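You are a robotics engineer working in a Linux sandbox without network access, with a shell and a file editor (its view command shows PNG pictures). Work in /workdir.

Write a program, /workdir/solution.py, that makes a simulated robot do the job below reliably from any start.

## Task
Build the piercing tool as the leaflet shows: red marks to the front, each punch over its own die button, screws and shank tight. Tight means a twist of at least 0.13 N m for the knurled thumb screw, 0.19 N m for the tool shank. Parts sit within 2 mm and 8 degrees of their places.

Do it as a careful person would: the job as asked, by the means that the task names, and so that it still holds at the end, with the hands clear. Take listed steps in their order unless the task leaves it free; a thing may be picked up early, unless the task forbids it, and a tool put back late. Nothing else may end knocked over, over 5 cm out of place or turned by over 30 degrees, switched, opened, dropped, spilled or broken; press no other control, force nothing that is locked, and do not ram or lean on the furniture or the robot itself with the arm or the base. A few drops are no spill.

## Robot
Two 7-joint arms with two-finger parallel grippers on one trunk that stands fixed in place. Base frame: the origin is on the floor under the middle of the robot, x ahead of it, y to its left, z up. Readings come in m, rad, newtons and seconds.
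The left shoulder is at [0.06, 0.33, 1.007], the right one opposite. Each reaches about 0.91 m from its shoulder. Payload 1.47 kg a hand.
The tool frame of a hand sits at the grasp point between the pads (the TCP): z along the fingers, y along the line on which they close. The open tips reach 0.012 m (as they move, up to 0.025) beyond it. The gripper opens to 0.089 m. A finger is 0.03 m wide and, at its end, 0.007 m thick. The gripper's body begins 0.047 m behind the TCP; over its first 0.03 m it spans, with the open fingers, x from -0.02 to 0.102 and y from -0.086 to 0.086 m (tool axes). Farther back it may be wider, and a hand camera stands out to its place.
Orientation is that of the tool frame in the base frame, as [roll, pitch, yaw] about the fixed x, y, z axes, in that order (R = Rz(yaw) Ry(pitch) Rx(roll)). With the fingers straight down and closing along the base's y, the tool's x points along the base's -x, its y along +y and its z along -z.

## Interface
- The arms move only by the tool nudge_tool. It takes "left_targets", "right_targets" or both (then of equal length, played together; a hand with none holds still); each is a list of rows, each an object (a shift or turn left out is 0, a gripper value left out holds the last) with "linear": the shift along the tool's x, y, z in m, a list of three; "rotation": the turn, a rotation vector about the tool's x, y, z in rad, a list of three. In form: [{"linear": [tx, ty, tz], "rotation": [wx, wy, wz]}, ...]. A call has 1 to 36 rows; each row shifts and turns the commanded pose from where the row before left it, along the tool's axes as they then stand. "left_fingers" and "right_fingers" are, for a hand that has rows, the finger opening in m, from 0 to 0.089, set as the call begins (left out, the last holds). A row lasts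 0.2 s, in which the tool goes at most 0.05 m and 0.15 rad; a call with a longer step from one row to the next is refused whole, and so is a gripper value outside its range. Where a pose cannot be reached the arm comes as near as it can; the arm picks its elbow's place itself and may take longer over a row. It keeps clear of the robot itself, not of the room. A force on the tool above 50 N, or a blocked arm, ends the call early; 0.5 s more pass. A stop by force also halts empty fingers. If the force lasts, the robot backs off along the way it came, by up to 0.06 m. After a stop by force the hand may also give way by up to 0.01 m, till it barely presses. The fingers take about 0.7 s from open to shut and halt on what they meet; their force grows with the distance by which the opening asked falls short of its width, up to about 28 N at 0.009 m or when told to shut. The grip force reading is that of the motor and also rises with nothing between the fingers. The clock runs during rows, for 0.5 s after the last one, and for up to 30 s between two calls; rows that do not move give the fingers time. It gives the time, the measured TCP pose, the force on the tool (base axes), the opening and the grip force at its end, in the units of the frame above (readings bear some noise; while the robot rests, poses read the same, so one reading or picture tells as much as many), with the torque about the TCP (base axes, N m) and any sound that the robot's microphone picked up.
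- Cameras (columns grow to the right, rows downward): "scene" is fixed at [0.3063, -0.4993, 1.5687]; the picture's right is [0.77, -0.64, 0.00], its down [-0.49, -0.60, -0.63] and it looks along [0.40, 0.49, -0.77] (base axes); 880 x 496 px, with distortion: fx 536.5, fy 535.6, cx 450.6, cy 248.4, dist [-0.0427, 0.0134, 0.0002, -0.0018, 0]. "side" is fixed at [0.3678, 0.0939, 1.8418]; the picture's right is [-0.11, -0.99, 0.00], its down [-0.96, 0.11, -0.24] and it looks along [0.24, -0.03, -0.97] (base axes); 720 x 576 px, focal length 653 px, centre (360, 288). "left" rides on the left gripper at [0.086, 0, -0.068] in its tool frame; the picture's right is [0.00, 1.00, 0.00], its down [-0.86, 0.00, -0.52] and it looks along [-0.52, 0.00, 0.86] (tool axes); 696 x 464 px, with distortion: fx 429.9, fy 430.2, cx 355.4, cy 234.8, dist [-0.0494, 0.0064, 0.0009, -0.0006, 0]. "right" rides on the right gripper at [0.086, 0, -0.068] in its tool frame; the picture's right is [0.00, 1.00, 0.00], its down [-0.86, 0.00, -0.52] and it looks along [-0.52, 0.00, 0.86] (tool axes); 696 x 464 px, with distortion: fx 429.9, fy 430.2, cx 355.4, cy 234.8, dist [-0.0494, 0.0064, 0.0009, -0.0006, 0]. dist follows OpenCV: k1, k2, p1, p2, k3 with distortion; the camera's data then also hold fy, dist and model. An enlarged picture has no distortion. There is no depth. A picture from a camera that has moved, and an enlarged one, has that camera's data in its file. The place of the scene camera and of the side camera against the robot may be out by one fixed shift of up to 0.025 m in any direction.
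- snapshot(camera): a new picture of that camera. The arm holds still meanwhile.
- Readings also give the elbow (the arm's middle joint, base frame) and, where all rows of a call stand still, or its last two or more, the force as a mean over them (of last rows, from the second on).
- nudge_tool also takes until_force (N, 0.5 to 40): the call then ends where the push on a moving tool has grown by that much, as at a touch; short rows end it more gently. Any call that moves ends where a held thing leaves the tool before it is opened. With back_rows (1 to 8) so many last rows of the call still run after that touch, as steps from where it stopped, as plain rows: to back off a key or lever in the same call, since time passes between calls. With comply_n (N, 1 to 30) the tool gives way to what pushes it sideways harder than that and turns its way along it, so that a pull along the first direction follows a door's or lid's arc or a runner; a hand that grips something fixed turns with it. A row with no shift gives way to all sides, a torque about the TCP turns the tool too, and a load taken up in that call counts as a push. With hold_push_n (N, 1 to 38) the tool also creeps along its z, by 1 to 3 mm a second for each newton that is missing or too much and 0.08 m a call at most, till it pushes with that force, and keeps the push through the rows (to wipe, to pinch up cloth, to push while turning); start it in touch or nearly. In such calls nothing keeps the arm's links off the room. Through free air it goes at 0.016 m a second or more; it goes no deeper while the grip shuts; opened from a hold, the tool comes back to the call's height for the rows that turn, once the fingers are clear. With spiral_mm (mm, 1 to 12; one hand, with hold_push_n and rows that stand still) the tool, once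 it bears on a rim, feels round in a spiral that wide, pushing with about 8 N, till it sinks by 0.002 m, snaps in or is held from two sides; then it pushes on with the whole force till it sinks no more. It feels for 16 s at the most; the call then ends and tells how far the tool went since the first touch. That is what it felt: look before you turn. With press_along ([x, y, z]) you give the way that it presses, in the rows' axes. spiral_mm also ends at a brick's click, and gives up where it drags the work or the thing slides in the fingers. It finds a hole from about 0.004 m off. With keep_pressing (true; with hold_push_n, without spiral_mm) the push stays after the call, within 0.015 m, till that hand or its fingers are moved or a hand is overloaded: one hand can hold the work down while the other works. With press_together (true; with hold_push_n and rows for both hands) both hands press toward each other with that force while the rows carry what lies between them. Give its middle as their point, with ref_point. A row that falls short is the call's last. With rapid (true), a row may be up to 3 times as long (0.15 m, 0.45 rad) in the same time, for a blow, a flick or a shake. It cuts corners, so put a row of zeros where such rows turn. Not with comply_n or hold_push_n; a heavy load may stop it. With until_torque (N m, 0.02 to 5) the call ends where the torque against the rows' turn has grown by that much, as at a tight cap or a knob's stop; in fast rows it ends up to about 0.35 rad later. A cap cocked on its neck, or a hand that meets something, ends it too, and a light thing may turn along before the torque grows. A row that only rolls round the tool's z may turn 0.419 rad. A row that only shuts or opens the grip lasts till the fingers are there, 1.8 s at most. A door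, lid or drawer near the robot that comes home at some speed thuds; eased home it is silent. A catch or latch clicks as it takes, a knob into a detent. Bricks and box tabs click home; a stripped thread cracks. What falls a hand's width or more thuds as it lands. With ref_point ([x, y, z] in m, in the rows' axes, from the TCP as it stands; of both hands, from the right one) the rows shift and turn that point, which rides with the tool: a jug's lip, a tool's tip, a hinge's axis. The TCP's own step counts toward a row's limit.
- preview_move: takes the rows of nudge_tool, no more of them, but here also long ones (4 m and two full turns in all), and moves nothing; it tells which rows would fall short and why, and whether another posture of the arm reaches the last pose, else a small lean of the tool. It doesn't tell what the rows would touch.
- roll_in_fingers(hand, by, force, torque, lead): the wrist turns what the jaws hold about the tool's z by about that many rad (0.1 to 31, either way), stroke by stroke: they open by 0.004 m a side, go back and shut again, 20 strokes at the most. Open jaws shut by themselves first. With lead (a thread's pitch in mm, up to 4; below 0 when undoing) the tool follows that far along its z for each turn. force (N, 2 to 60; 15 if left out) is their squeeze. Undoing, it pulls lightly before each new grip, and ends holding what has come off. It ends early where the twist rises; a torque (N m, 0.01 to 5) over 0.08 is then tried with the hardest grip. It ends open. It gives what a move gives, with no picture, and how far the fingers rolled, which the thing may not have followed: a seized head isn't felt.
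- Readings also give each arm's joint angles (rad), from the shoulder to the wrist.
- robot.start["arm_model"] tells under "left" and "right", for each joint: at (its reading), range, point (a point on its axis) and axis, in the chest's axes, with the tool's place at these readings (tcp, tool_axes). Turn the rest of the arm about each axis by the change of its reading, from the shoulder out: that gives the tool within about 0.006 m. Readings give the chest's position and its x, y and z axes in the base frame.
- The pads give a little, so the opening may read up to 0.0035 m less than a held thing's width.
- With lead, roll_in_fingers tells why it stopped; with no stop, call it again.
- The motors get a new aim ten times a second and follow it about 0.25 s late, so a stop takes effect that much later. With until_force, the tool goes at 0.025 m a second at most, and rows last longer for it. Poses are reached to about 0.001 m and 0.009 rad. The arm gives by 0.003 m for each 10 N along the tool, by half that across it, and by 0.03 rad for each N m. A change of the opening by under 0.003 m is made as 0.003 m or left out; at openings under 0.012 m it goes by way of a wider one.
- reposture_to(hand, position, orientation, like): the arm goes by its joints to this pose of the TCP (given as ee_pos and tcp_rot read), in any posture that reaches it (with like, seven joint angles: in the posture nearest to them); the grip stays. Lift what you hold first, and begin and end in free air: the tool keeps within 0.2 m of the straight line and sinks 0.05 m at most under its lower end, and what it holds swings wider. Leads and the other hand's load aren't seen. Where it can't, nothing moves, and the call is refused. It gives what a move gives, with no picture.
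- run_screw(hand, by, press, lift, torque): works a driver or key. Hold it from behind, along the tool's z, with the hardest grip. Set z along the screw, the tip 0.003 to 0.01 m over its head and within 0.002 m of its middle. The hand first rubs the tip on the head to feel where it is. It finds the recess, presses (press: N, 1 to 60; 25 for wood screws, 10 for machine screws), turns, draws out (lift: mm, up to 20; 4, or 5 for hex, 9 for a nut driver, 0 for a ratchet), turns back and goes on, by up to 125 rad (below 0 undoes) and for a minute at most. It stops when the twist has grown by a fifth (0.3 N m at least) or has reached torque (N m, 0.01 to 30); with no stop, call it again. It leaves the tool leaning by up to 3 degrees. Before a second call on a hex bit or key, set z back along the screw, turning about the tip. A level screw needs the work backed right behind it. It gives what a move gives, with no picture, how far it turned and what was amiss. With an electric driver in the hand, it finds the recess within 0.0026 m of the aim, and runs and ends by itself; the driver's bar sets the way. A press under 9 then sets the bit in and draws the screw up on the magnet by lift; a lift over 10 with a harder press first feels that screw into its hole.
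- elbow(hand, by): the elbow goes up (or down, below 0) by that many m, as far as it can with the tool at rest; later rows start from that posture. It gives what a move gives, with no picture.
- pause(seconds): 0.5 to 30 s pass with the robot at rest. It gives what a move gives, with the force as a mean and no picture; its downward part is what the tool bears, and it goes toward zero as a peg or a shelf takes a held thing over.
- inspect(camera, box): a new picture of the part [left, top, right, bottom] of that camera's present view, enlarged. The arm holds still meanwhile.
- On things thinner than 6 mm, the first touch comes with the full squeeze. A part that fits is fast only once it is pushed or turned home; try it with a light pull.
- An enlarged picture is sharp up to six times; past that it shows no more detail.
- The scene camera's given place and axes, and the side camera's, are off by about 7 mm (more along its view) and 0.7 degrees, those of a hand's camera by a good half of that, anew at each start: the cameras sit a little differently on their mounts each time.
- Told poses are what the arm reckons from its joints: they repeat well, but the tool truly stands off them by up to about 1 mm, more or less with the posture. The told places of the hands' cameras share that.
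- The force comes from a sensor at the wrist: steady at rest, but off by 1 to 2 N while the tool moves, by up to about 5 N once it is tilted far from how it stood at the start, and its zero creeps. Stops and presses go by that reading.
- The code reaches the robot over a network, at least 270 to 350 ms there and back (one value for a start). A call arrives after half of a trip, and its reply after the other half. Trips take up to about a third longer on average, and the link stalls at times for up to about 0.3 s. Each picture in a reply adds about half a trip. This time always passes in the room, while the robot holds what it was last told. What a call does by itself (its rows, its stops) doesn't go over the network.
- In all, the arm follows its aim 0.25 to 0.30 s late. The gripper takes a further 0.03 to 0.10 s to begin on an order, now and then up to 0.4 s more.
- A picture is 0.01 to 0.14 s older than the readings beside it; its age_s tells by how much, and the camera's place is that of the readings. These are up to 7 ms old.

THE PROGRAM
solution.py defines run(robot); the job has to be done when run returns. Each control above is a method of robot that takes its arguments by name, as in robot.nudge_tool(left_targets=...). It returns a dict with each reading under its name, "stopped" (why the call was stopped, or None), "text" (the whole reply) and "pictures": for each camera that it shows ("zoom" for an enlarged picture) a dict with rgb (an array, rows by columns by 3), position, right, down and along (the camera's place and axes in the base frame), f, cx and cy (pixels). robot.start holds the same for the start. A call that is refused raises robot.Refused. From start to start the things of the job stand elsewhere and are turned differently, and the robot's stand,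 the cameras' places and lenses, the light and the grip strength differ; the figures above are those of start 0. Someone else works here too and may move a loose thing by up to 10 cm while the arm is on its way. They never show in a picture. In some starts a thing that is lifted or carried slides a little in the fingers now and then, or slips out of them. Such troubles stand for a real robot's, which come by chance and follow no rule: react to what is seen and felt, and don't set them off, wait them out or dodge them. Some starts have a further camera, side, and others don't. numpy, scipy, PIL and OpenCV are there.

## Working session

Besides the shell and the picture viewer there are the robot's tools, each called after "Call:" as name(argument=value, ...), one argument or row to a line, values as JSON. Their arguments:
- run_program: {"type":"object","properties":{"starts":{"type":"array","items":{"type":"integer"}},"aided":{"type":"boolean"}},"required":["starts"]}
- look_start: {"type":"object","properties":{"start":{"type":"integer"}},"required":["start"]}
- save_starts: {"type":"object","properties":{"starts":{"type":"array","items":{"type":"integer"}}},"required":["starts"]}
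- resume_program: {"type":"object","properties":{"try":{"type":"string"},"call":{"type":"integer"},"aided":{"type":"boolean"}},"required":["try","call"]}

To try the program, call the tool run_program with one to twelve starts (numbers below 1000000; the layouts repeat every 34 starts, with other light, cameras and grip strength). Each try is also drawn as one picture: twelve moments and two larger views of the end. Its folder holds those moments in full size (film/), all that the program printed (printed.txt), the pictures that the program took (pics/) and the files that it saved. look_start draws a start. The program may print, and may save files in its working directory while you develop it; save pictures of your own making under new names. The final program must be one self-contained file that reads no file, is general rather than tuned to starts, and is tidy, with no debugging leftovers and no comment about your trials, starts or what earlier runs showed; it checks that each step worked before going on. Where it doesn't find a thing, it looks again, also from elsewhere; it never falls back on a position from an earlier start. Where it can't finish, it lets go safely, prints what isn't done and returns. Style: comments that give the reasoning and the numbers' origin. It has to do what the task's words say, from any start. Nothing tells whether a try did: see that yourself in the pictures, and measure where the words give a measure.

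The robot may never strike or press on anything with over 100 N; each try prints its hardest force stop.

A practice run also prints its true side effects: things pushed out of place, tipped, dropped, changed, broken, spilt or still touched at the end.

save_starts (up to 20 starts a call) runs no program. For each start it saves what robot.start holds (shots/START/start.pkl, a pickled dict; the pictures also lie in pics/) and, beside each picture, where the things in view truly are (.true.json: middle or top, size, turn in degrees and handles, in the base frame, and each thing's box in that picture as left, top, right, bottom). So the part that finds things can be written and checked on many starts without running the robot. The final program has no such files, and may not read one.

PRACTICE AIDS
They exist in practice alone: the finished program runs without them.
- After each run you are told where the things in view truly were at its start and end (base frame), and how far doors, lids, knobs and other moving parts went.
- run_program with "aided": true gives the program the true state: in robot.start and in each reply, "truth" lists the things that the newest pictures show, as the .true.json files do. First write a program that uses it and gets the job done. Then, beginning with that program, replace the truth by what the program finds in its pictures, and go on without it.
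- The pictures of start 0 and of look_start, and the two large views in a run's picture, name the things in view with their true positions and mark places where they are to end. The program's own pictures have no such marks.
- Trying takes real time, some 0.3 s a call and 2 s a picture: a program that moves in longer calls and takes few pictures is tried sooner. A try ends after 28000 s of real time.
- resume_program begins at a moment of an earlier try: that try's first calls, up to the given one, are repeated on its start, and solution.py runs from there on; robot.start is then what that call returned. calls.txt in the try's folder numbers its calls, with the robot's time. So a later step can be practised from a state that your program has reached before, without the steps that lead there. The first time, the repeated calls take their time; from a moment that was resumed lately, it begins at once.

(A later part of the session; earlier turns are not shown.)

```bash
cd /workdir && ls && wc -l src/* && cat dev/dryall.sh && cat dev/final.sh && cat src/g_plans.py
```

```text
dev
pics
runs
shots
solution.py
src
start0
v
   237 src/a_geometry.py
   219 src/b_parts.py
   313 src/c_vision.py
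   298 src/d_arm.py
   157 src/e_grips.py
   233 src/f_scene.py
   356 src/g_plans.py
   666 src/h_job.py
  2479 total
#!/bin/bash
# usage: dryall.sh [options]; dry runs on all seen layouts, two at a time
cd /workdir; export OMP_NUM_THREADS=1 OPENBLAS_NUM_THREADS=1; N=$(ls shots | sort -n)
python3 dev/dry.py $(echo "$N" | awk '$1%2==0') "$@" > /tmp/dryA.txt 2>&1 &
python3 dev/dry.py $(echo "$N" | awk '$1%2==1') "$@" > /tmp/dryB.txt 2>&1; wait
cat /tmp/dryA.txt /tmp/dryB.txt | grep -v "^[a-z ]*: " | grep -v "^$" | sed 's/{.*}//' | uniq -c | cut -c4-150
#!/bin/bash
# the clean build: the sources without their log lines
cd /workdir; cat src/[a-z]_*.py | grep -vE "^ *(for view in views: )?note\(" > solution.py; python3 -m py_compile solution.py && rm -rf __pycache__; md5sum solution.py; date


# ---------------------------------------------------------------- planning
# On each side, the fingers come down past a part with this much room, and let go by that much.
ROOM, RELEASE = 4 * MM, 2.5 * MM
# The cost of a hand that clears its surroundings sideways by no more than so many mm.
TIGHTNESS = {7: 0, 4: 0.5, 2: 2, 1: 6}
# A part is set down on the way if that saves more than this.
DETOUR = 6
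# How far a part may slide down in the fingers and still be held.
SLIDE = 20 * MM
# The turn that finishes a threaded part; no stroke is shorter.
LAST_STROKE = 45 * DEG
# For pushing: the shut hand, its fingertips, and the axes that it may have.
SHUT_HAND = hand_points(0)
FINGERTIPS = np.vstack([solid.surface(3 * MM) for solid in finger_solids(0)[:6]])
POKING = leaning(AZIMUTHS[::3, None], np.array([-35, -20, 0, 20, 35, 45, 53]) * DEG).reshape(-1, 3, 3)
# For getting at a fallen part: any axes, with the line on which the fingers close aslant if need be.
ATTITUDES = np.array([turn(heading * DEG * EZ) @ turn(slant * DEG * EX) @ leaning(0., lean * DEG)
                      for heading in range(0, 360, 12) for slant in (0, -11, 11, -22, 22)
                      for lean in (-30, -15, 0, 10, 20, 30, 40, 50, 58)])

# tool: the hand's pose in the part's frame. drop: how far above the place the hand has to stop.
Carry = namedtuple('Carry', 'cost arm tool width place drop')
# The same, by a grip that is only good for laying the part down again.
Fetch = namedtuple('Fetch', Carry._fields)
# way: the hand's shifts, step by step. end: where that should leave the part.
Push = namedtuple('Push', 'cost arm tool way end')
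Stroke = namedtuple('Stroke', 'cost arm tool width angle')


def cheapest(plans):
    return min((plan for plan in plans if np.isfinite(plan.cost)), key=lambda plan: plan.cost, default=None)


def strain(arm, tools, rise=0.1):
    """The cost of tool poses for an arm's last joint, for its reach there and that much higher, and for the fence."""
    spare = np.minimum(arm.spare_reach(tools), arm.spare_reach(shifted(tools, EZ * rise)))
    twist, room = np.abs(arm.twist(tools)), arm.fence_room(tools)
    cost = (np.maximum(35 * MM - np.array([spare, room]), 0) ** 2).sum(0) / (14 * MM) ** 2 + (twist / (100 * DEG)) ** 4
    # What has been tried in vain is better done another way.
    for tried in arm.tried:
        cost = cost + 5 * ((np.linalg.norm(tools[..., :3, 3] - tried[:3, 3], axis=-1) < 15 * MM)
                           & (np.abs(tools[..., :3, :3] - tried[:3, :3]).max((-2, -1)) < 0.3))
    return np.where((spare > 4 * MM) & (room > 0) & (twist < 158 * DEG) & (tools[..., 2, 2] < -0.4), cost, np.inf)


def rising(tools):
    """The way up, for each unit of height, that keeps the pads in their own planes and so clear of what they span."""
    across = tools[..., :3, 1]
    return (EZ - across[..., 2:] * across) / (1 - across[..., 2:] ** 2)


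def crowding(relief, tools, points, allowed=0.0):
    """The cost of tool poses for want of room, and how far they must stay above their places."""
    costs, rises = np.full(len(tools), np.inf), np.zeros(len(tools))
    # A few of the points are enough to rule out most poses.
    left = np.flatnonzero(relief.rise(tools, points[::11], 1) <= allowed)
    for clearance, tightness in TIGHTNESS.items():
        rise = np.maximum(relief.rise(tools[left], points, clearance) + 0.9 * MM, 0)
        cost = np.where(rise <= allowed, tightness + rise / (6 * MM), np.inf)
        better = cost < costs[left]
        costs[left[better]], rises[left[better]] = cost[better], rise[better]
        left = left[costs[left] > tightness]
    return costs, rises


class Planner:
    """Ways to move one part, with all else as it stands.

    Costs come as arrays by arm, azimuth and grip. held: the grip that a hand has on it now.
    choice: the grips to choose from, in place of the part's own.
    """

    def __init__(self, arms, scene, part, held=None, choice=None):
        self.arms, self.scene, self.part, self.relief = arms, scene, part, scene.relief(part)
        self.held, self.upright = held, tilt_of(part.frame) < 30 * DEG
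        tools, widths, costs = zip(*choice or part.grips + part.side_grips * (not self.upright) + [held] * bool(held))
        self.tools = pose(axes=turn(np.outer(AZIMUTHS, EZ)))[:, None] @ np.array(tools)
        self.widths, self.costs = np.array(widths), np.transpose(costs)
        # Turning a part that fits several ways round is stepping through the azimuths. A punch
        # or a plate is kept the way round that it came, as long as that is known.
        price = 4 if (part.is_punch or part.is_plate) and not part.fallen else 0.2
        self.steps = {step: price * (step > 0) for step in range(0, ROUND, ROUND // part.turns)}

    def holding(self, frame, room=ROOM, drop=0.0, rise=None, every=1):
        """For the part at that pose: the costs of every so many grips, and how far it must stay above."""
        tools, suited = frame @ self.tools, np.isfinite(self.costs) & (np.arange(len(self.widths)) % every == 0)
        costs, rises = np.full((2,) + suited.shape, np.inf), np.zeros(suited.shape)
        # Unless told otherwise, it has to be lifted over the pillars.
        rise = rise or self.scene.base.frame[2, 3] + (PILLAR_HEIGHT + 12) * MM + SLIDE - frame[2, 3]
        costs[:, suited] = [strain(arm, tools[suited], rise) for arm in self.arms]
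        for width in np.unique(self.widths[np.isfinite(costs).any((0, 1))]):
            chosen = np.isfinite(costs).any(0) & (self.widths == width)
            crowded, rises[chosen] = crowding(self.relief, tools[chosen], hand_points(width, width + 2 * room), drop)
            costs[:, chosen] += crowded
        return costs, rises

    def any_turn(self, putting):
        return np.min([np.roll(putting, -step, 1) + price for step, price in self.steps.items()], 0)

    def carry(self, taking, place, putting, rises):
        """The best single grip, given the costs at both ends."""
        plans = []
        for step, price in self.steps.items():
            total = self.costs + taking + np.roll(putting, -step, 1) + price
            arm, row, column = np.unravel_index(total.argmin(), total.shape)
            turned = place._replace(frame=place.frame @ at_mm(yaw=AZIMUTHS[step]))
            plans.append(Carry(total.min(), self.arms[arm], self.tools[row, column], self.widths[column],
                               turned, rises[(row + step) % ROUND, column]))
        return min(plans, key=lambda plan: plan.cost)

    def next_move(self, regrip=False):
        """The plan for the part's next move. regrip: the grip that it is held by will not do for the seat."""
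        seat = self.scene.seat_of(self.part)
        seating, rises = self.holding(seat.frame, RELEASE, seat.drop)
        # A punch is best let go with its tip in the stripper, which it enters by 7 mm; else it may hit the rim.
        seating += 3 * (rises > 6.5 * MM) * self.part.is_punch
        if self.held:
            taking = np.full(seating.shape, np.inf)
            taking[[bool(arm.load) for arm in self.arms], 0, -1] = 0
            seating[..., -1] += np.inf if regrip else 0
        else:
            taking = self.holding(self.part.frame)[0]
        plans = [self.carry(taking, seat, seating + (0 if self.is_read(self.part.frame) else np.inf), rises)]
        # No detour can do better than the cheapest grips at both ends.
        if plans[0].cost < min((self.costs + seating).min() + taking.min(), seating.min() + 3) + DETOUR:
            return plans[0]
        places = list(self.resting_places())
        stops = [self.holding(place.frame, ROOM, place.drop) for place in places]
        # What is still to come after each stop, by way of two more stops at the most.
        rest = [DETOUR + np.where(rises > 0, np.inf, self.costs + costs + self.any_turn(seating)).min()
                if self.is_read(place.frame) else np.inf for place, (costs, rises) in zip(places, stops)]
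        for _ in range(2):
            onward = np.min([self.any_turn(costs) + cost for (costs, _), cost in zip(stops, rest)], 0)
            rest = [min(cost, DETOUR + np.where(rises > 0, np.inf, self.costs + costs + onward).min())
                    for (costs, rises), cost in zip(stops, rest)]
        plans += [self.carry(taking, place, costs + min(cost, 100 if self.held else np.inf), rises)
                  for place, (costs, rises), cost in zip(places, stops, rest)]
        # A plate is pushed first, and a small part fetched into the open, if it is hard to take where it is.
        at_once = 2 * (self.costs + taking).min() if cheapest(plans) else np.inf
        if not self.held and at_once > 2.5 * DETOUR:
            plans = ([push for push in self.first_pushes() if push.cost < at_once] or plans if self.part.is_plate
                     else plans + list(self.fetches(places, np.array(rest))))
        if cheapest(plans) is None:
            raise Trouble('no hand can get at it')
        return cheapest(plans)

    def is_read(self, frame):
        """Only a button's top shows well how it is turned, so it is stood up and looked at before it is put in."""
        return not self.part.shape.lines or tilt_of(frame) < 30 * DEG

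    def resting_places(self):
        """Places to leave the part for a new grip: upright, and if need be on its side or as it lies."""
        part, postures = self.part, []
        # The pads may reach below a button that is turned over, and below a plate in a grip
        # that was not chosen for the table. Being squat, these bear a short drop.
        drop = 7 * MM * bool(part.shape.lines and not self.upright) + 12 * MM * bool(part.is_plate and self.held)
        if part.stands:
            yield from self.free_spots(pose(), np.arange(0, 360 / part.turns, 15 if part.is_plate else 30), drop)
        else:
            yield self.scene.tray_place(part)
        if not part.is_plate:
            postures = [] if self.upright else [part.grounded(part.frame[:3, :3])]
            if abs(part.frame[2, 2]) > 0.3 and (postures or self.held):
                postures += [part.posture(part.lies, roll) for roll in (90, 270)[:1 + bool(part.shape.lines)]]
        for posture in postures:
            yield from self.free_spots(posture, range(0, 360, 30), (10 if self.held else 4) * MM + drop)

    def free_spots(self, posture, yaws, drop):
        """Free, level places near the robot, on the table or for a plate on rails: a few for each yaw."""
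        scene, part = self.scene, self.part
        supports = [scene.rack, scene.things['stand']] * part.is_plate
        support = Relief([solid for thing in supports for solid in thing.solids], scene.table)
        others = scene.relief(part, *supports)
        points = np.unique(carry(posture, part.shape.skin) * [1, 1, 0], axis=0)
        # A part that can roll is left well inside the table's edge.
        front, left = scene.base.frame[:2, 3] + [(10 if part.is_plate else 65) * MM - FRONT_EDGE, FENCE - 30 * MM]
        spots = np.array(list(product(np.arange(front, front + 0.2, 0.01), np.arange(left - 0.9, left, 0.01), [0])))
        for yaw in np.multiply(yaws, DEG):
            places = pose(spots, turn(yaw * EZ))
            corners = spots[:, None] + carry(at_mm(yaw=yaw) @ posture, part.shape.hull)
            places = places[(corners[..., 0].min(1) > front) & (corners[..., 1].max(1) < left)]
            places = places[others.rise(places, points, 12 if part.is_plate else 35) < scene.table + MM]
            # It lies firmly if each of its outer quarters is borne at the same height.
            places[:, 2, 3] = support.rise(places, points, 4)
            for signs in product((-1, 1), repeat=2):
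                quarter = (points[:, :2] * signs > 0.3 * points[:, :2].max(0)).all(1)
                places = places[support.rise(places, points[quarter], 0) > -MM] if part.is_plate else places
            # The nearest ones for the left arm, for both, and for the right.
            for y in (0.35, 0.2, 0.05, -0.25):
                if len(places):
                    place = places[np.linalg.norm(places[:, :2, 3] - [0.2, y], axis=1).argmin()]
                    places = places[np.linalg.norm(places[:, :3, 3] - place[:3, 3], axis=1) > 0.05]
                    yield Place(place @ posture, None, 0.0, drop)

    def pinches(self):
        """The best few ways to get hold of a small part at all: anywhere along it, askew or by its ends."""
        part, axis = self.part, self.part.frame[:3, 2]
        skin = carry(part.frame, np.vstack([solid.surface(4 * MM) for solid in part.shape.solids]))
        axes = ATTITUDES[np.isfinite([strain(arm, pose(part.middle, ATTITUDES)) for arm in self.arms]).any(0)]
        ups = rising(axes)
        # The part as each hand has it, at the end of its way down and before.
        passing = np.hstack([(skin - part.middle - height * ups[:, None]) @ axes for height in (0, 7 * MM, 16 * MM)])
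        # Askew, the pads have to turn it before they hold it.
        skew = np.arcsin(np.abs(axes[:, :, 1] @ axis))
        awkward = 3 * np.sin(2 * skew) ** 2 + skew + 6 * axes[:, 2, 1] ** 2 + 0.5 * (axes[:, 2, 0] < 0)
        found = []
        # A point of its axis is to lie within the pads, by a margin from their ends and from their sides.
        for along, margin, aside in product(np.array([-4, 0, 4] if part.shape.lines else [-19, -10, 0, 10, 19]) * MM,
                                            np.array([1.7, 2.6, 4, 6.5]) * MM, (-1, -0.5, 0, 0.5, 1)):
            point = along * axis @ axes
            x, z = point[:, 0] - aside * (15 * MM - margin), point[:, 2] + margin
            within = (np.abs(passing[..., 0] - x[:, None]) < 18 * MM) & (passing[..., 2] < z[:, None] + 3 * MM)
            low, high = (pick(passing[..., 1], axis=1, where=within, initial=limit)
                         for pick, limit in ((np.min, 1), (np.max, -1)))
            widths = np.clip(np.ceil((high - low) / (2 * MM) - 1.2) * 2 * MM, 6 * MM, 0.1)
            places = np.stack([x, (low + high) / 2, z - tip_reach(widths)], 1)
            off_balance = abs(along - (skin.mean(0) - part.middle) @ axis)
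            found.append((pose(part.middle + (axes @ places[..., None])[..., 0], axes), widths,
                          awkward + 8 * MM / margin + (off_balance / (18 * MM)) ** 2))
        tools, widths, costs = map(np.concatenate, zip(*found))
        costs = costs + np.array([strain(arm, tools) for arm in self.arms]) + np.where(widths < 0.075, 0, np.inf)
        for width in np.unique(widths[np.isfinite(costs).any(0)]):
            # The fingers reach farther as they close on a part that turns between them.
            points = hand_points(width + 2 * ROOM, width, min(width, 2 * part.shape.solids[0].half[0]))
            for height in (0, 25 * MM):
                chosen = np.isfinite(costs).any(0) & (widths == width)
                at = shifted(tools[chosen], height * rising(tools[chosen]))
                costs[:, chosen] += crowding(self.relief, at, points)[0] / (1 + 3 * (height > 0))
        best = np.column_stack(np.unravel_index(costs.argsort(None)[:30], costs.shape))
        return [(costs[arm, index], self.arms[arm], inverse(part.frame) @ tools[index], widths[index])
                for arm, index in best if np.isfinite(costs[arm, index])]

    def fetches(self, places, rest):
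        """Ways to bring a small part to one of these places, from each of which so much is still to do."""
        frames = np.array([place.frame for place in places])
        # Such a grip is too unsure to stand it up by; it is laid down as it lies, or else on its side.
        as_it_lies, on_its_side = frames[:, 2, :3] @ self.part.frame[2, :3] > 0.99, abs(frames[:, 2, 2]) < 0.3
        turning = np.select([as_it_lies, on_its_side], [0, 5], np.inf)
        rest = rest + np.where([place.guide is None for place in places], turning, np.inf)
        for cost, arm, tool, width in self.pinches():
            crowded, rises = crowding(self.relief, frames @ tool, hand_points(width + 2 * ROOM), 4 * MM)
            costs = cost + strain(arm, frames @ tool) + crowded + rest
            yield Fetch(costs.min(), arm, tool, width, places[costs.argmin()], rises[costs.argmin()])

    def pokes(self, frame, point, ahead):
        """The few best ways to stand the shut fingertips just outside a plate's side, at that point of its top edge."""
        tips = FINGERTIPS @ np.swapaxes(POKING, 1, 2)
        tools = []
        for height in (self.scene.table + 3 * MM, point[2] - 4.5 * MM):
            rise = height - tips[..., 2].min(1)
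            lead = np.where(tips[..., 2] + rise[:, None] < point[2] + 2 * MM, tips @ ahead, -np.inf).argmax(1)
            place = point - 5 * MM * ahead - tips[np.arange(len(tips)), lead]
            tools.append(pose(np.c_[place[:, :2], rise], POKING))
        tools = np.concatenate(tools)
        # A low, upright finger pushes best.
        costs = (np.array([strain(arm, tools) for arm in self.arms]) + 3 + 2 * tools[:, 2, 2]
                 + 2 * (np.arange(len(tools)) >= len(POKING)) + (tools[:, 2, 0] < 0))
        chosen = np.isfinite(costs).any(0)
        around = Relief([solid.moved(frame) for solid in self.part.shape.solids], 0.0)
        costs[:, chosen] += np.maximum(*[crowding(relief, tools[chosen], SHUT_HAND)[0]
                                         for relief in (self.relief, around)])
        best = np.column_stack(np.unravel_index(costs.argsort(None)[:4], costs.shape))
        return [(costs[arm, tool], self.arms[arm], tools[tool]) for arm, tool in best if np.isfinite(costs[arm, tool])]

    def pushes(self, frame):
        """Ways to slide a plate from that pose, with the shut fingertips against one of its sides.

        Friction under it resists turning as if it acted at about 0.7 of the way to the
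        corners. So a push at a point of the plate moves it along an arc.
        """
        body, table = self.part.shape.solids[0], self.scene.table
        points, floor = body.surface(6 * MM), on_floor(frame, table)
        sunk = max(self.relief.rise(frame, points, 0), 0)
        limits = self.scene.base.frame[:2, 3] + [-0.17, FENCE - 60 * MM]
        for heading, share in product(np.arange(4) * 90 * DEG, (-0.75, -0.4, 0, 0.4, 0.75)):
            ahead, aside = turn(heading * EZ)[:, :2].T
            contact = (share * aside - ahead + 2 * EZ) * body.half
            pokes = self.pokes(frame, carry(frame, contact), floor[:3, :3] @ ahead)
            for force in [ahead + slant * aside for slant in (-0.25, 0, 0.25) if pokes]:
                spin = np.cross(contact, force)[2] / (0.7 * np.hypot(*body.half[:2])) ** 2
                scale = 10 * MM / np.linalg.norm(force + spin * np.cross(EZ, contact))
                step, frames = floor @ pose(scale * force, turn(scale * spin * EZ)) @ inverse(floor), [frame]
                while len(frames) < 14 and abs(len(frames) * scale * spin) < 70 * DEG:
                    moved = step @ frames[-1]
                    # A leaning plate rides up on what it leans on; any higher step stops it.
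                    rise = self.relief.rise(moved, points, 1) - sunk
                    if rise > 4.5 * MM or moved[0, 3] < limits[0] or moved[1, 3] > max(limits[1], frame[1, 3]):
                        break
                    frames.append(shifted(moved, EZ * max(rise, 0)))
                way = np.array([carry(moved, contact) - carry(frame, contact) for moved in frames]) * [1, 1, 0]
                way[1:] += 5 * MM * floor[:3, :3] @ ahead
                costs = []
                for cost, arm, tool in pokes:
                    hands = pose(tool[:3, 3] + way, tool[:3, :3])
                    costs.append(cost + np.maximum.accumulate(
                        strain(arm, hands) + crowding(self.relief, hands, SHUT_HAND)[0]))
                for count in range(2, len(frames), 2):
                    cost, (_, arm, tool) = min(zip(np.array(costs)[:, count], pokes), key=lambda pair: pair[0])
                    # Pushed off what it leans on, it falls flat.
                    flat = on_floor(frames[count], table)
                    end = flat if self.relief.rise(flat, points, 0) < MM else frames[count]
                    # Riding up on the rack may drag that along.
                    cost = DETOUR + cost / 2 + 0.2 * count + (frames[count] - frame)[2, 3] / (2 * MM)
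                    if np.isfinite(cost):
                        yield Push(cost, arm, inverse(frame) @ tool, way[:count + 1], end)

    def first_pushes(self):
        """Pushes that leave the plate where it can be taken, at once or after two more at the most."""
        grips = self.tools[np.isfinite(self.costs)][::5]

        def promise(chain):
            tools = chain[2] @ grips
            return chain[0] - 100 * max(np.minimum(arm.spare_reach(tools), arm.fence_room(tools)).max()
                                        for arm in self.arms)
        # A chain is its cost, its first push and the pose that it ends at; of those that end alike, one is kept.
        chains, seen = [(0, None, self.part.frame)], set()
        for _ in range(3):
            longer = sorted(((cost + push.cost, first or push, push.end) for cost, first, frame in chains
                             for push in self.pushes(frame)), key=lambda chain: -chain[0])
            cells = {tuple(np.rint([*chain[2][:2, 3] / (15 * MM), yaw_of(chain[2]) / (10 * DEG)])): chain
                     for chain in longer}
            chains = [chain for cell, chain in cells.items() if cell not in seen]
            seen.update(cells)
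            plans = [first._replace(cost=DETOUR + cost + 2 * (self.costs + self.holding(frame, every=5)[0]).min())
                     for cost, first, frame in chains]
            if cheapest(plans):
                break
            chains = sorted(chains, key=promise)[:20]
        return plans

    def touch(self):
        """The arm, and its pose in the part's frame, that stand the shut fingertips' edge on the part's top."""
        axes = leaning(AZIMUTHS[3:16, None], np.arange(20, 55, 5) * DEG)
        tools = pose(2 * self.part.shape.middle * EZ - axes @ [-15.5 * MM, 0, tip_reach(0) + 0.5 * MM], axes)
        poses = shifted(self.part.frame @ tools, EZ * 3 * MM).reshape(-1, 4, 4)
        # A hand that is there already is preferred. It needs room to turn a step either way.
        costs = [strain(arm, poses) + 3 * arm.parked + np.linalg.norm((poses - arm.aim)[:, :3, :3], axis=(1, 2))
                 for arm in self.arms] + crowding(self.relief, poses, SHUT_HAND)[0]
        costs = ndimage.maximum_filter1d(costs.reshape((2,) + axes.shape[:2]), 3, axis=1)
        arm, row, column = np.unravel_index(costs.argmin(), costs.shape)
        if np.isinf(costs.min()):
            raise Trouble('no hand has room to press it')
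        return self.arms[arm], tools[row, column]

    def stroke(self, seat, shortest, longest=np.pi):
        """The best way to turn a part clockwise by an angle between these, right down in its seat."""
        steps = np.flatnonzero(AZIMUTHS < longest + DEG)
        costs = 0.5 * self.costs + self.holding(seat, rise=35 * MM)[0]
        # A stroke is as good as the worst of its poses, and short ones cost time.
        total = np.maximum.accumulate([np.roll(costs, step, 1) for step in steps])[1:]
        total += 12 / AZIMUTHS[steps[1:], None, None, None]
        total[AZIMUTHS[steps[1:]] < shortest - DEG] = np.inf
        step, arm, row, column = np.unravel_index(total.argmin(), total.shape)
        return Stroke(total.min(), self.arms[arm], self.tools[row, column], self.widths[column], AZIMUTHS[step + 1])
```

```bash
cd /workdir && cat src/d_arm.py
```

```text
# ---------------------------------------------------------------- the arms
# From robot.start["arm_model"]: stretched, the wrist is 0.649 m from the shoulder;
# it sits 0.247 m behind the TCP and 0.076 m beside the tool's axis.
STRETCH, WRIST_BACK, WRIST_ASIDE = 0.649, 0.2468, 0.076
# The elbow joint reads 0.40 rad when the arm is straight.
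STRETCHED_ELBOW = 0.5
# A fence stands along the table's left edge, this far left of the base. Elbow and wrist
# bulge 0.1 m from their joints.
FENCE, BULGE = 0.52, 0.11
# Balls (x, y, z, radius) round the wrist's knuckle, the camera, and the open fingers and their links.
OUTLINE = np.array([(0, 0, -240, 70), (86, 0, -85, 35), (0, 60, -60, 40), (0, -60, -60, 40),
                    (0, 45, 10, 25), (0, -45, 10, 25)]) * MM
# A row at full pace, within the limits of 0.05 m and 0.15 rad even on a slope.
STEP, SWING = 36 * MM, 0.13
# The arm makes a small step as 1 mm or 0.009 rad or not at all, so it ends up to two
# thirds of that off its aim.
DEAD_BAND = np.repeat([0.65 * MM, 0.006], 3)


def eased(rows):
    """Shares of a way, row by row; a gentle start and end keep what is held from sliding."""
    speeds = np.ones(int(np.ceil(rows - 1e-6)))
    if rows > 1:
        speeds = np.r_[0.35, 0.7, speeds[2:], 0.7, 0.35]
    return np.cumsum(speeds) / max(speeds.sum(), 1)


def split_spin(axes):
    """Tool axes as a turn about the vertical and the lean that is left over."""
    way = np.cross(-EZ, axes[:, 2])
    lean = unit(way) * np.arctan2(np.linalg.norm(way), -axes[2, 2])
    spin = yaw_of(turn(-lean) @ axes)
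    return spin, turn(-spin * EZ) @ lean


class Arm:
    """One arm with its gripper and hand camera."""

    def __init__(self, robot, name):
        self.robot, self.name = robot, name
        start = robot.start
        model, chest = start['arm_model'][name], pose(start['chest position'], np.transpose(start['chest axes']))
        self.pivots, self.pivot_axes = carry(chest, model['point']), model['axis'] @ chest[:3, :3].T
        self.model_tool = chest @ pose(model['tcp'], np.transpose(model['tool_axes']))
        self.model_joints, self.ranges = np.array(model['at']), np.transpose(model['range'])
        self.shoulder = self.pivots[0]
        self.side = np.sign(self.shoulder[1])
        # bias: from the readings to the poses that come with pictures. shift: from those to the
        # places that both arms go by. load: the width of what is held.
        self.bias, self.shift, self.load = np.zeros(6), np.zeros(3), None
        self.read(start)
        self.aim, self.parked = self.tool, False
        # How far off their known poses this arm has last seen things, by name: it errs by about 1 mm.
        self.offsets = {}
        # The poses at which it has set out to take the present part.
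        self.tried = []
        self.park = pose([0.42, self.shoulder[1], 1.04], leaning(0., 15 * DEG))
        # The y of the fence; till the base is found, it may be right beside the robot.
        self.fence = abs(self.shoulder[1]) + BULGE + 20 * MM
        picture = start['pictures'][name]
        self.size = np.array(picture['rgb'].shape[1::-1])
        self.told_mount = inverse(self.tool) @ self.told_camera(picture)
        self.mount, self.lacks = self.told_mount.copy(), []
        self.wide_view = View(picture, self.tool, self.mount, self.gap)

    def read(self, reply):
        def value(key):
            return np.array(reply[f'{self.name}_{key}'])
        axes = Rotation.from_euler('xyz', value('tcp_rot')).as_matrix()
        self.tool = changed(pose(value('ee_pos') + self.shift, axes), self.bias)
        self.gap, self.joints = float(value('finger_gap')), value('joint angles')
        self.force, self.stopped = value('wrist_force'), reply['stopped']

    # ---- looking

    @staticmethod
    def told_camera(picture):
        axes = np.stack([picture['right'], picture['down'], picture['along']], 1)
        return pose(picture['position'], Rotation.from_matrix(axes).as_matrix())

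    def look(self, points=None, margin=8 * MM):
        """A picture, enlarged to these points if any are given."""
        frame = None
        if points is not None:
            self.wide_view.tool = self.tool
            pixels = self.wide_view.project(points)
            near = np.linalg.norm(points - self.wide_view.camera[:3, 3], axis=1).min()
            half = np.ptp(pixels, axis=0) / 2 + margin / near * self.wide_view.focal
            share = max((2 * half / self.size).max(), 1 / 6)
            if share < 0.9:
                half = share * self.size / 2
                middle = np.clip((pixels.min(0) + pixels.max(0)) / 2, half, self.size - half)
                frame = [int(v) for v in np.r_[middle - half, middle + half]]
        reply = self.robot.inspect(camera=self.name, box=frame) if frame else self.robot.snapshot(camera=self.name)
        picture = reply['pictures']['zoom' if frame else self.name]
        # The camera's told place is steadier than the reading of the tool, and newer.
        tool = shifted(self.told_camera(picture) @ inverse(self.told_mount), self.shift)
        self.lacks.append(difference(tool, self.tool) - self.bias)
        self.bias += 0.5 * np.clip(difference(self.tool, tool), -DEAD_BAND, DEAD_BAND)
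        self.tool = tool
        return View(picture, tool, self.mount, self.gap)

    def trim(self, views):
        """Make the tool poses that come with pictures agree with the readings, in these views too."""
        lack = np.median(self.lacks, axis=0)
        self.told_mount, self.bias = inverse(changed(pose(), lack)) @ self.told_mount, np.zeros(6)
        for view in views:
            view.tool = changed(view.tool, lack)

    def align(self, shift, views):
        """Shift all poses of this arm from now on, and those of these views."""
        self.shift, self.tool, self.aim = shift, shifted(self.tool, shift), shifted(self.aim, shift)
        for view in views:
            view.tool = shifted(view.tool, shift)

    def viewpoint(self, target, distance, swing=0.0, lean=31 * DEG):
        """The tool pose that aims the camera at target; with a lean of 31 degrees it looks straight down."""
        axes = leaning(self.bearing(target) + swing, lean)
        return pose(target - axes @ (self.mount[:3, 3] + distance * self.mount[:3, 2]), axes)

    # ---- reach

    def bearing(self, place):
        way = np.asarray(place) - self.shoulder
        return np.arctan2(way[..., 1], way[..., 0])

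    def wrist(self, tools):
        """About where the wrist is at these tool poses: beside the tool's axis, on the shoulder's side."""
        z = tools[..., :3, 2]
        knuckle = tools[..., :3, 3] - WRIST_BACK * z
        return knuckle + WRIST_ASIDE * unit(np.cross(z, np.cross(self.shoulder - knuckle, z)))

    def spare_reach(self, tools):
        """How much farther the wrist could go than these tool poses need."""
        return STRETCH - np.linalg.norm(self.wrist(tools) - self.shoulder, axis=-1)

    def fence_room(self, tools):
        """How far the wrist and the hand keep from the fence at these tool poses."""
        hand = tools[..., 1, :3] @ OUTLINE[:, :3].T + tools[..., 1, 3:] + OUTLINE[:, 3]
        return self.fence - np.maximum(hand.max(-1), self.wrist(tools)[..., 1] + BULGE)

    def twist(self, tools):
        """About what the last joint reads at these poses; it ends at 175 degrees."""
        z = tools[..., :3, 2]
        way = tools[..., :3, 3] - WRIST_BACK * z - self.shoulder
        return np.arctan2(-(way * tools[..., :3, 1]).sum(-1), (way * tools[..., :3, 0]).sum(-1))

    def kinematics(self, joints):
        """The tool's pose at these joint angles, how it moves with each of them, and the joints' places."""
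        turns = turn(self.pivot_axes * (joints - self.model_joints)[:, None])
        links = pose(self.pivots - (turns @ self.pivots[..., None])[..., 0], turns)
        for number in range(1, 7):
            links[number] = links[number - 1] @ links[number]
        tool = links[6] @ self.model_tool
        axes = (links[:, :3, :3] @ self.pivot_axes[..., None])[..., 0]
        pivots = (links[:, :3, :3] @ self.pivots[..., None])[..., 0] + links[:, :3, 3]
        return tool, np.hstack([np.cross(axes, tool[:3, 3] - pivots), axes]).T, pivots

    def rehearse(self, poses):
        """The joint angles after these poses and the worst lag behind them; None if they will not do.

        The arm follows a path with the least motion of its joints, and so does this.
        """
        joints, lag = self.joints, 0
        leftmost = max(self.fence - BULGE, self.kinematics(joints)[2][3:5, 1].max() + 5 * MM)
        for goal in list(poses) + [poses[-1]] * 2:
            for share in (0.3, 0.5, 1, 1):
                tool, jacobian, pivots = self.kinematics(joints)
                miss = np.r_[goal[:3, 3] - tool[:3, 3], turn_vector(goal[:3, :3] @ tool[:3, :3].T)]
                joints = joints + share * jacobian.T @ np.linalg.solve(jacobian @ jacobian.T + 1e-3 * np.eye(6), miss)
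            lag = max(lag, np.abs(miss).max())
            if lag > 0.05 or joints[3] < STRETCHED_ELBOW or pivots[3:5, 1].max() > leftmost or np.any(
                    (joints < self.ranges[0] + 0.05) | (joints > self.ranges[1] - 0.05)):
                return None
        return (joints, lag) if np.abs(miss).max() < 2 * MM else None

    # ---- moving

    def between(self, start, goal, sway=0.0, retreat=0.0):
        """The way to goal as a function of its share, and the rows that it takes at full pace.

        The tool turns the way round that keeps off the last joint's end. Midway it is
        tipped sideways by sway and drawn toward the shoulder by retreat.
        """
        (spin0, lean0), (spin1, lean1) = split_spin(start[:3, :3]), split_spin(goal[:3, :3])
        bearing0, bearing1 = self.bearing(start[:3, 3]), self.bearing(goal[:3, 3])
        spin = wrap(spin1 - bearing1) - wrap(spin0 - bearing0) + bearing1 - bearing0
        way, outward = goal[:3, 3] - start[:3, 3], turn(EZ * (bearing0 + bearing1) / 2)[:, 0]

        def poses(shares):
            shares, bulge = shares[:, None], np.sin(np.pi * shares)[:, None]
            axes = turn((spin0 + shares * spin) * EZ) @ turn(lean0 + shares * (lean1 - lean0))
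            return pose(start[:3, 3] + shares * way - retreat * bulge * outward,
                        turn(sway * bulge * outward) @ axes @ leaning(0., 0.))
        tenths = poses(np.linspace(0, 1, 11))
        steps = inverse(tenths[:-1]) @ tenths[1:]
        return poses, 10 * max(np.linalg.norm(steps[:, :3, 3], axis=1).max() / STEP,
                               np.linalg.norm(turn_vector(steps[:, :3, :3]), axis=1).max() / SWING)

    def path(self, start, goal, pace=1.0):
        poses, rows = self.between(start, goal)
        return list(poses(eased(rows / pace)))

    def path_over(self, goal, relief, points, *detour):
        """Up, across and down to goal, no higher than these points of the tool need to clear the relief."""
        poses, rows = self.between(self.aim, goal, *detour)
        shares = np.r_[0, eased(rows)]
        close = np.interp(np.arange(3 * len(shares) - 2) / 3, np.arange(len(shares)), shares)
        checked, path = poses(close), poses(shares)
        least = checked[:, 2, 3] + relief.rise(checked, points, 12) + 12 * MM
        heights = np.maximum(path[:, 2, 3], ndimage.maximum_filter1d(least, 5, mode='nearest')[::3])
        # No dips, and no slope that a row cannot take.
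        heights = np.minimum(np.maximum.accumulate(heights), np.maximum.accumulate(heights[::-1])[::-1])
        count = np.arange(len(heights))
        path[:, 2, 3] = (heights - 0.8 * STEP * np.abs(count - count[:, None])).max(1)
        return self.path(self.aim, path[0]) + list(path[1:]) + self.path(path[-1], goal)

    def route(self, goal, relief, points, sink=0.0):
        """A path over the relief that leaves the arm in a plain posture, fit to sink that far; or None.

        At a lean of about 45 degrees the hand is in line with the forearm. Passing close
        by that spins the wrist, which then lags or ends up flipped, at a cost in reach;
        a sway on the way keeps clear of it or picks the side to pass on.
        """
        best, least = None, np.inf
        for retreat, sway in product((0, 0.06, 0.14), np.array([0, -8, 8, -16, 16, -24, 24, -34, 34]) * DEG):
            if least < 0.6 + 20 * retreat:
                break
            path = self.path_over(goal, relief, points, sway, retreat) + [goal]
            joints, lag = self.rehearse(path + self.path(goal, shifted(goal, -EZ * sink))) or (np.zeros(7), np.inf)
            flipped = max(-joints[5], 0) * abs(joints[4])
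            cost = 0.2 * (joints[2] ** 2 + joints[4] ** 2) + flipped + 150 * lag + abs(sway)
            if cost < least:
                best, least = path, cost
        return best

    def follow(self, poses, fingers=None, **options):
        """Run through these poses. Returns why the move ended early, if it did."""
        if fingers is not None:
            options[self.name + '_fingers'] = float(np.clip(fingers, 0, OPEN))
        for first in range(0, len(poses), 36):
            rows = []
            for goal in poses[first:first + 36]:
                step = inverse(self.aim) @ goal
                rows.append({'linear': step[:3, 3].tolist(),
                             'rotation': turn_vector(step[:3, :3]).tolist()})
                self.aim = goal
            self.read(self.robot.nudge_tool(**{self.name + '_targets': rows}, **options))
            # Rows are relative, so the aim is only a belief, which each reading improves.
            lack = 0.6 * difference(self.tool, self.aim) * (not self.stopped)
            self.aim = changed(self.tool, np.clip(lack, -DEAD_BAND, DEAD_BAND))
            if self.load and self.gap < self.load - 4 * MM:
                self.load = None
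                raise Trouble('it slipped out of the fingers')
            if self.stopped:
                break
        return self.stopped

    def move(self, goal, pace=1.0, **options):
        """Go straight to goal; a last row that stands still lets the arm catch up."""
        return self.follow(self.path(self.aim, goal, pace) + [goal], **options)

    def lift(self, height, **options):
        return self.move(shifted(self.aim, EZ * height), **options)

    def settle(self, goal, points, within, is_free):
        """Bring these points of the tool over their places at goal, more closely than the dead band.

        Where in the band a longer move ends is a matter of chance, so the tool steps
        aside, where it is free to, and comes back till the readings are right.
        """
        self.move(goal)
        for attempt in range(12):
            miss = np.abs(carry(self.tool, points) - carry(goal, points))
            if np.hypot(*miss[:, :2].T).max() < within * (1 + attempt / 6) and miss[:, 2].mean() < 1.5 * MM:
                break
            aside = shifted(goal, turn(2.4 * attempt * EZ) @ [7 * MM, 0, 5 * MM])
            self.follow([aside if is_free(aside) else goal, goal, goal])

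    def set_fingers(self, gap):
        return self.follow([self.aim], fingers=gap)

    def straighten(self):
        """Go to the parking pose by the joints, into the plain posture with the elbow up."""
        self.read(self.robot.reposture_to(
            hand=self.name, position=(self.park[:3, 3] - self.shift).tolist(),
            orientation=Rotation.from_matrix(self.park[:3, :3]).as_euler('xyz').tolist(),
            like=[-0.15, -0.6, 0, 2.4, 0, 1, 0]))
        self.aim, self.parked = self.park, True

    def tidy(self):
        """Undo the sideways drift of the elbow, which every move adds to."""
        if self.parked and np.abs(self.joints[[0, 2, 4]]).max() > 0.6:
            self.straighten()
        elif abs(self.joints[2]) > 0.4 and self.joints[1] > 0.3:
            self.read(self.robot.elbow(hand=self.name, by=0.3))
```

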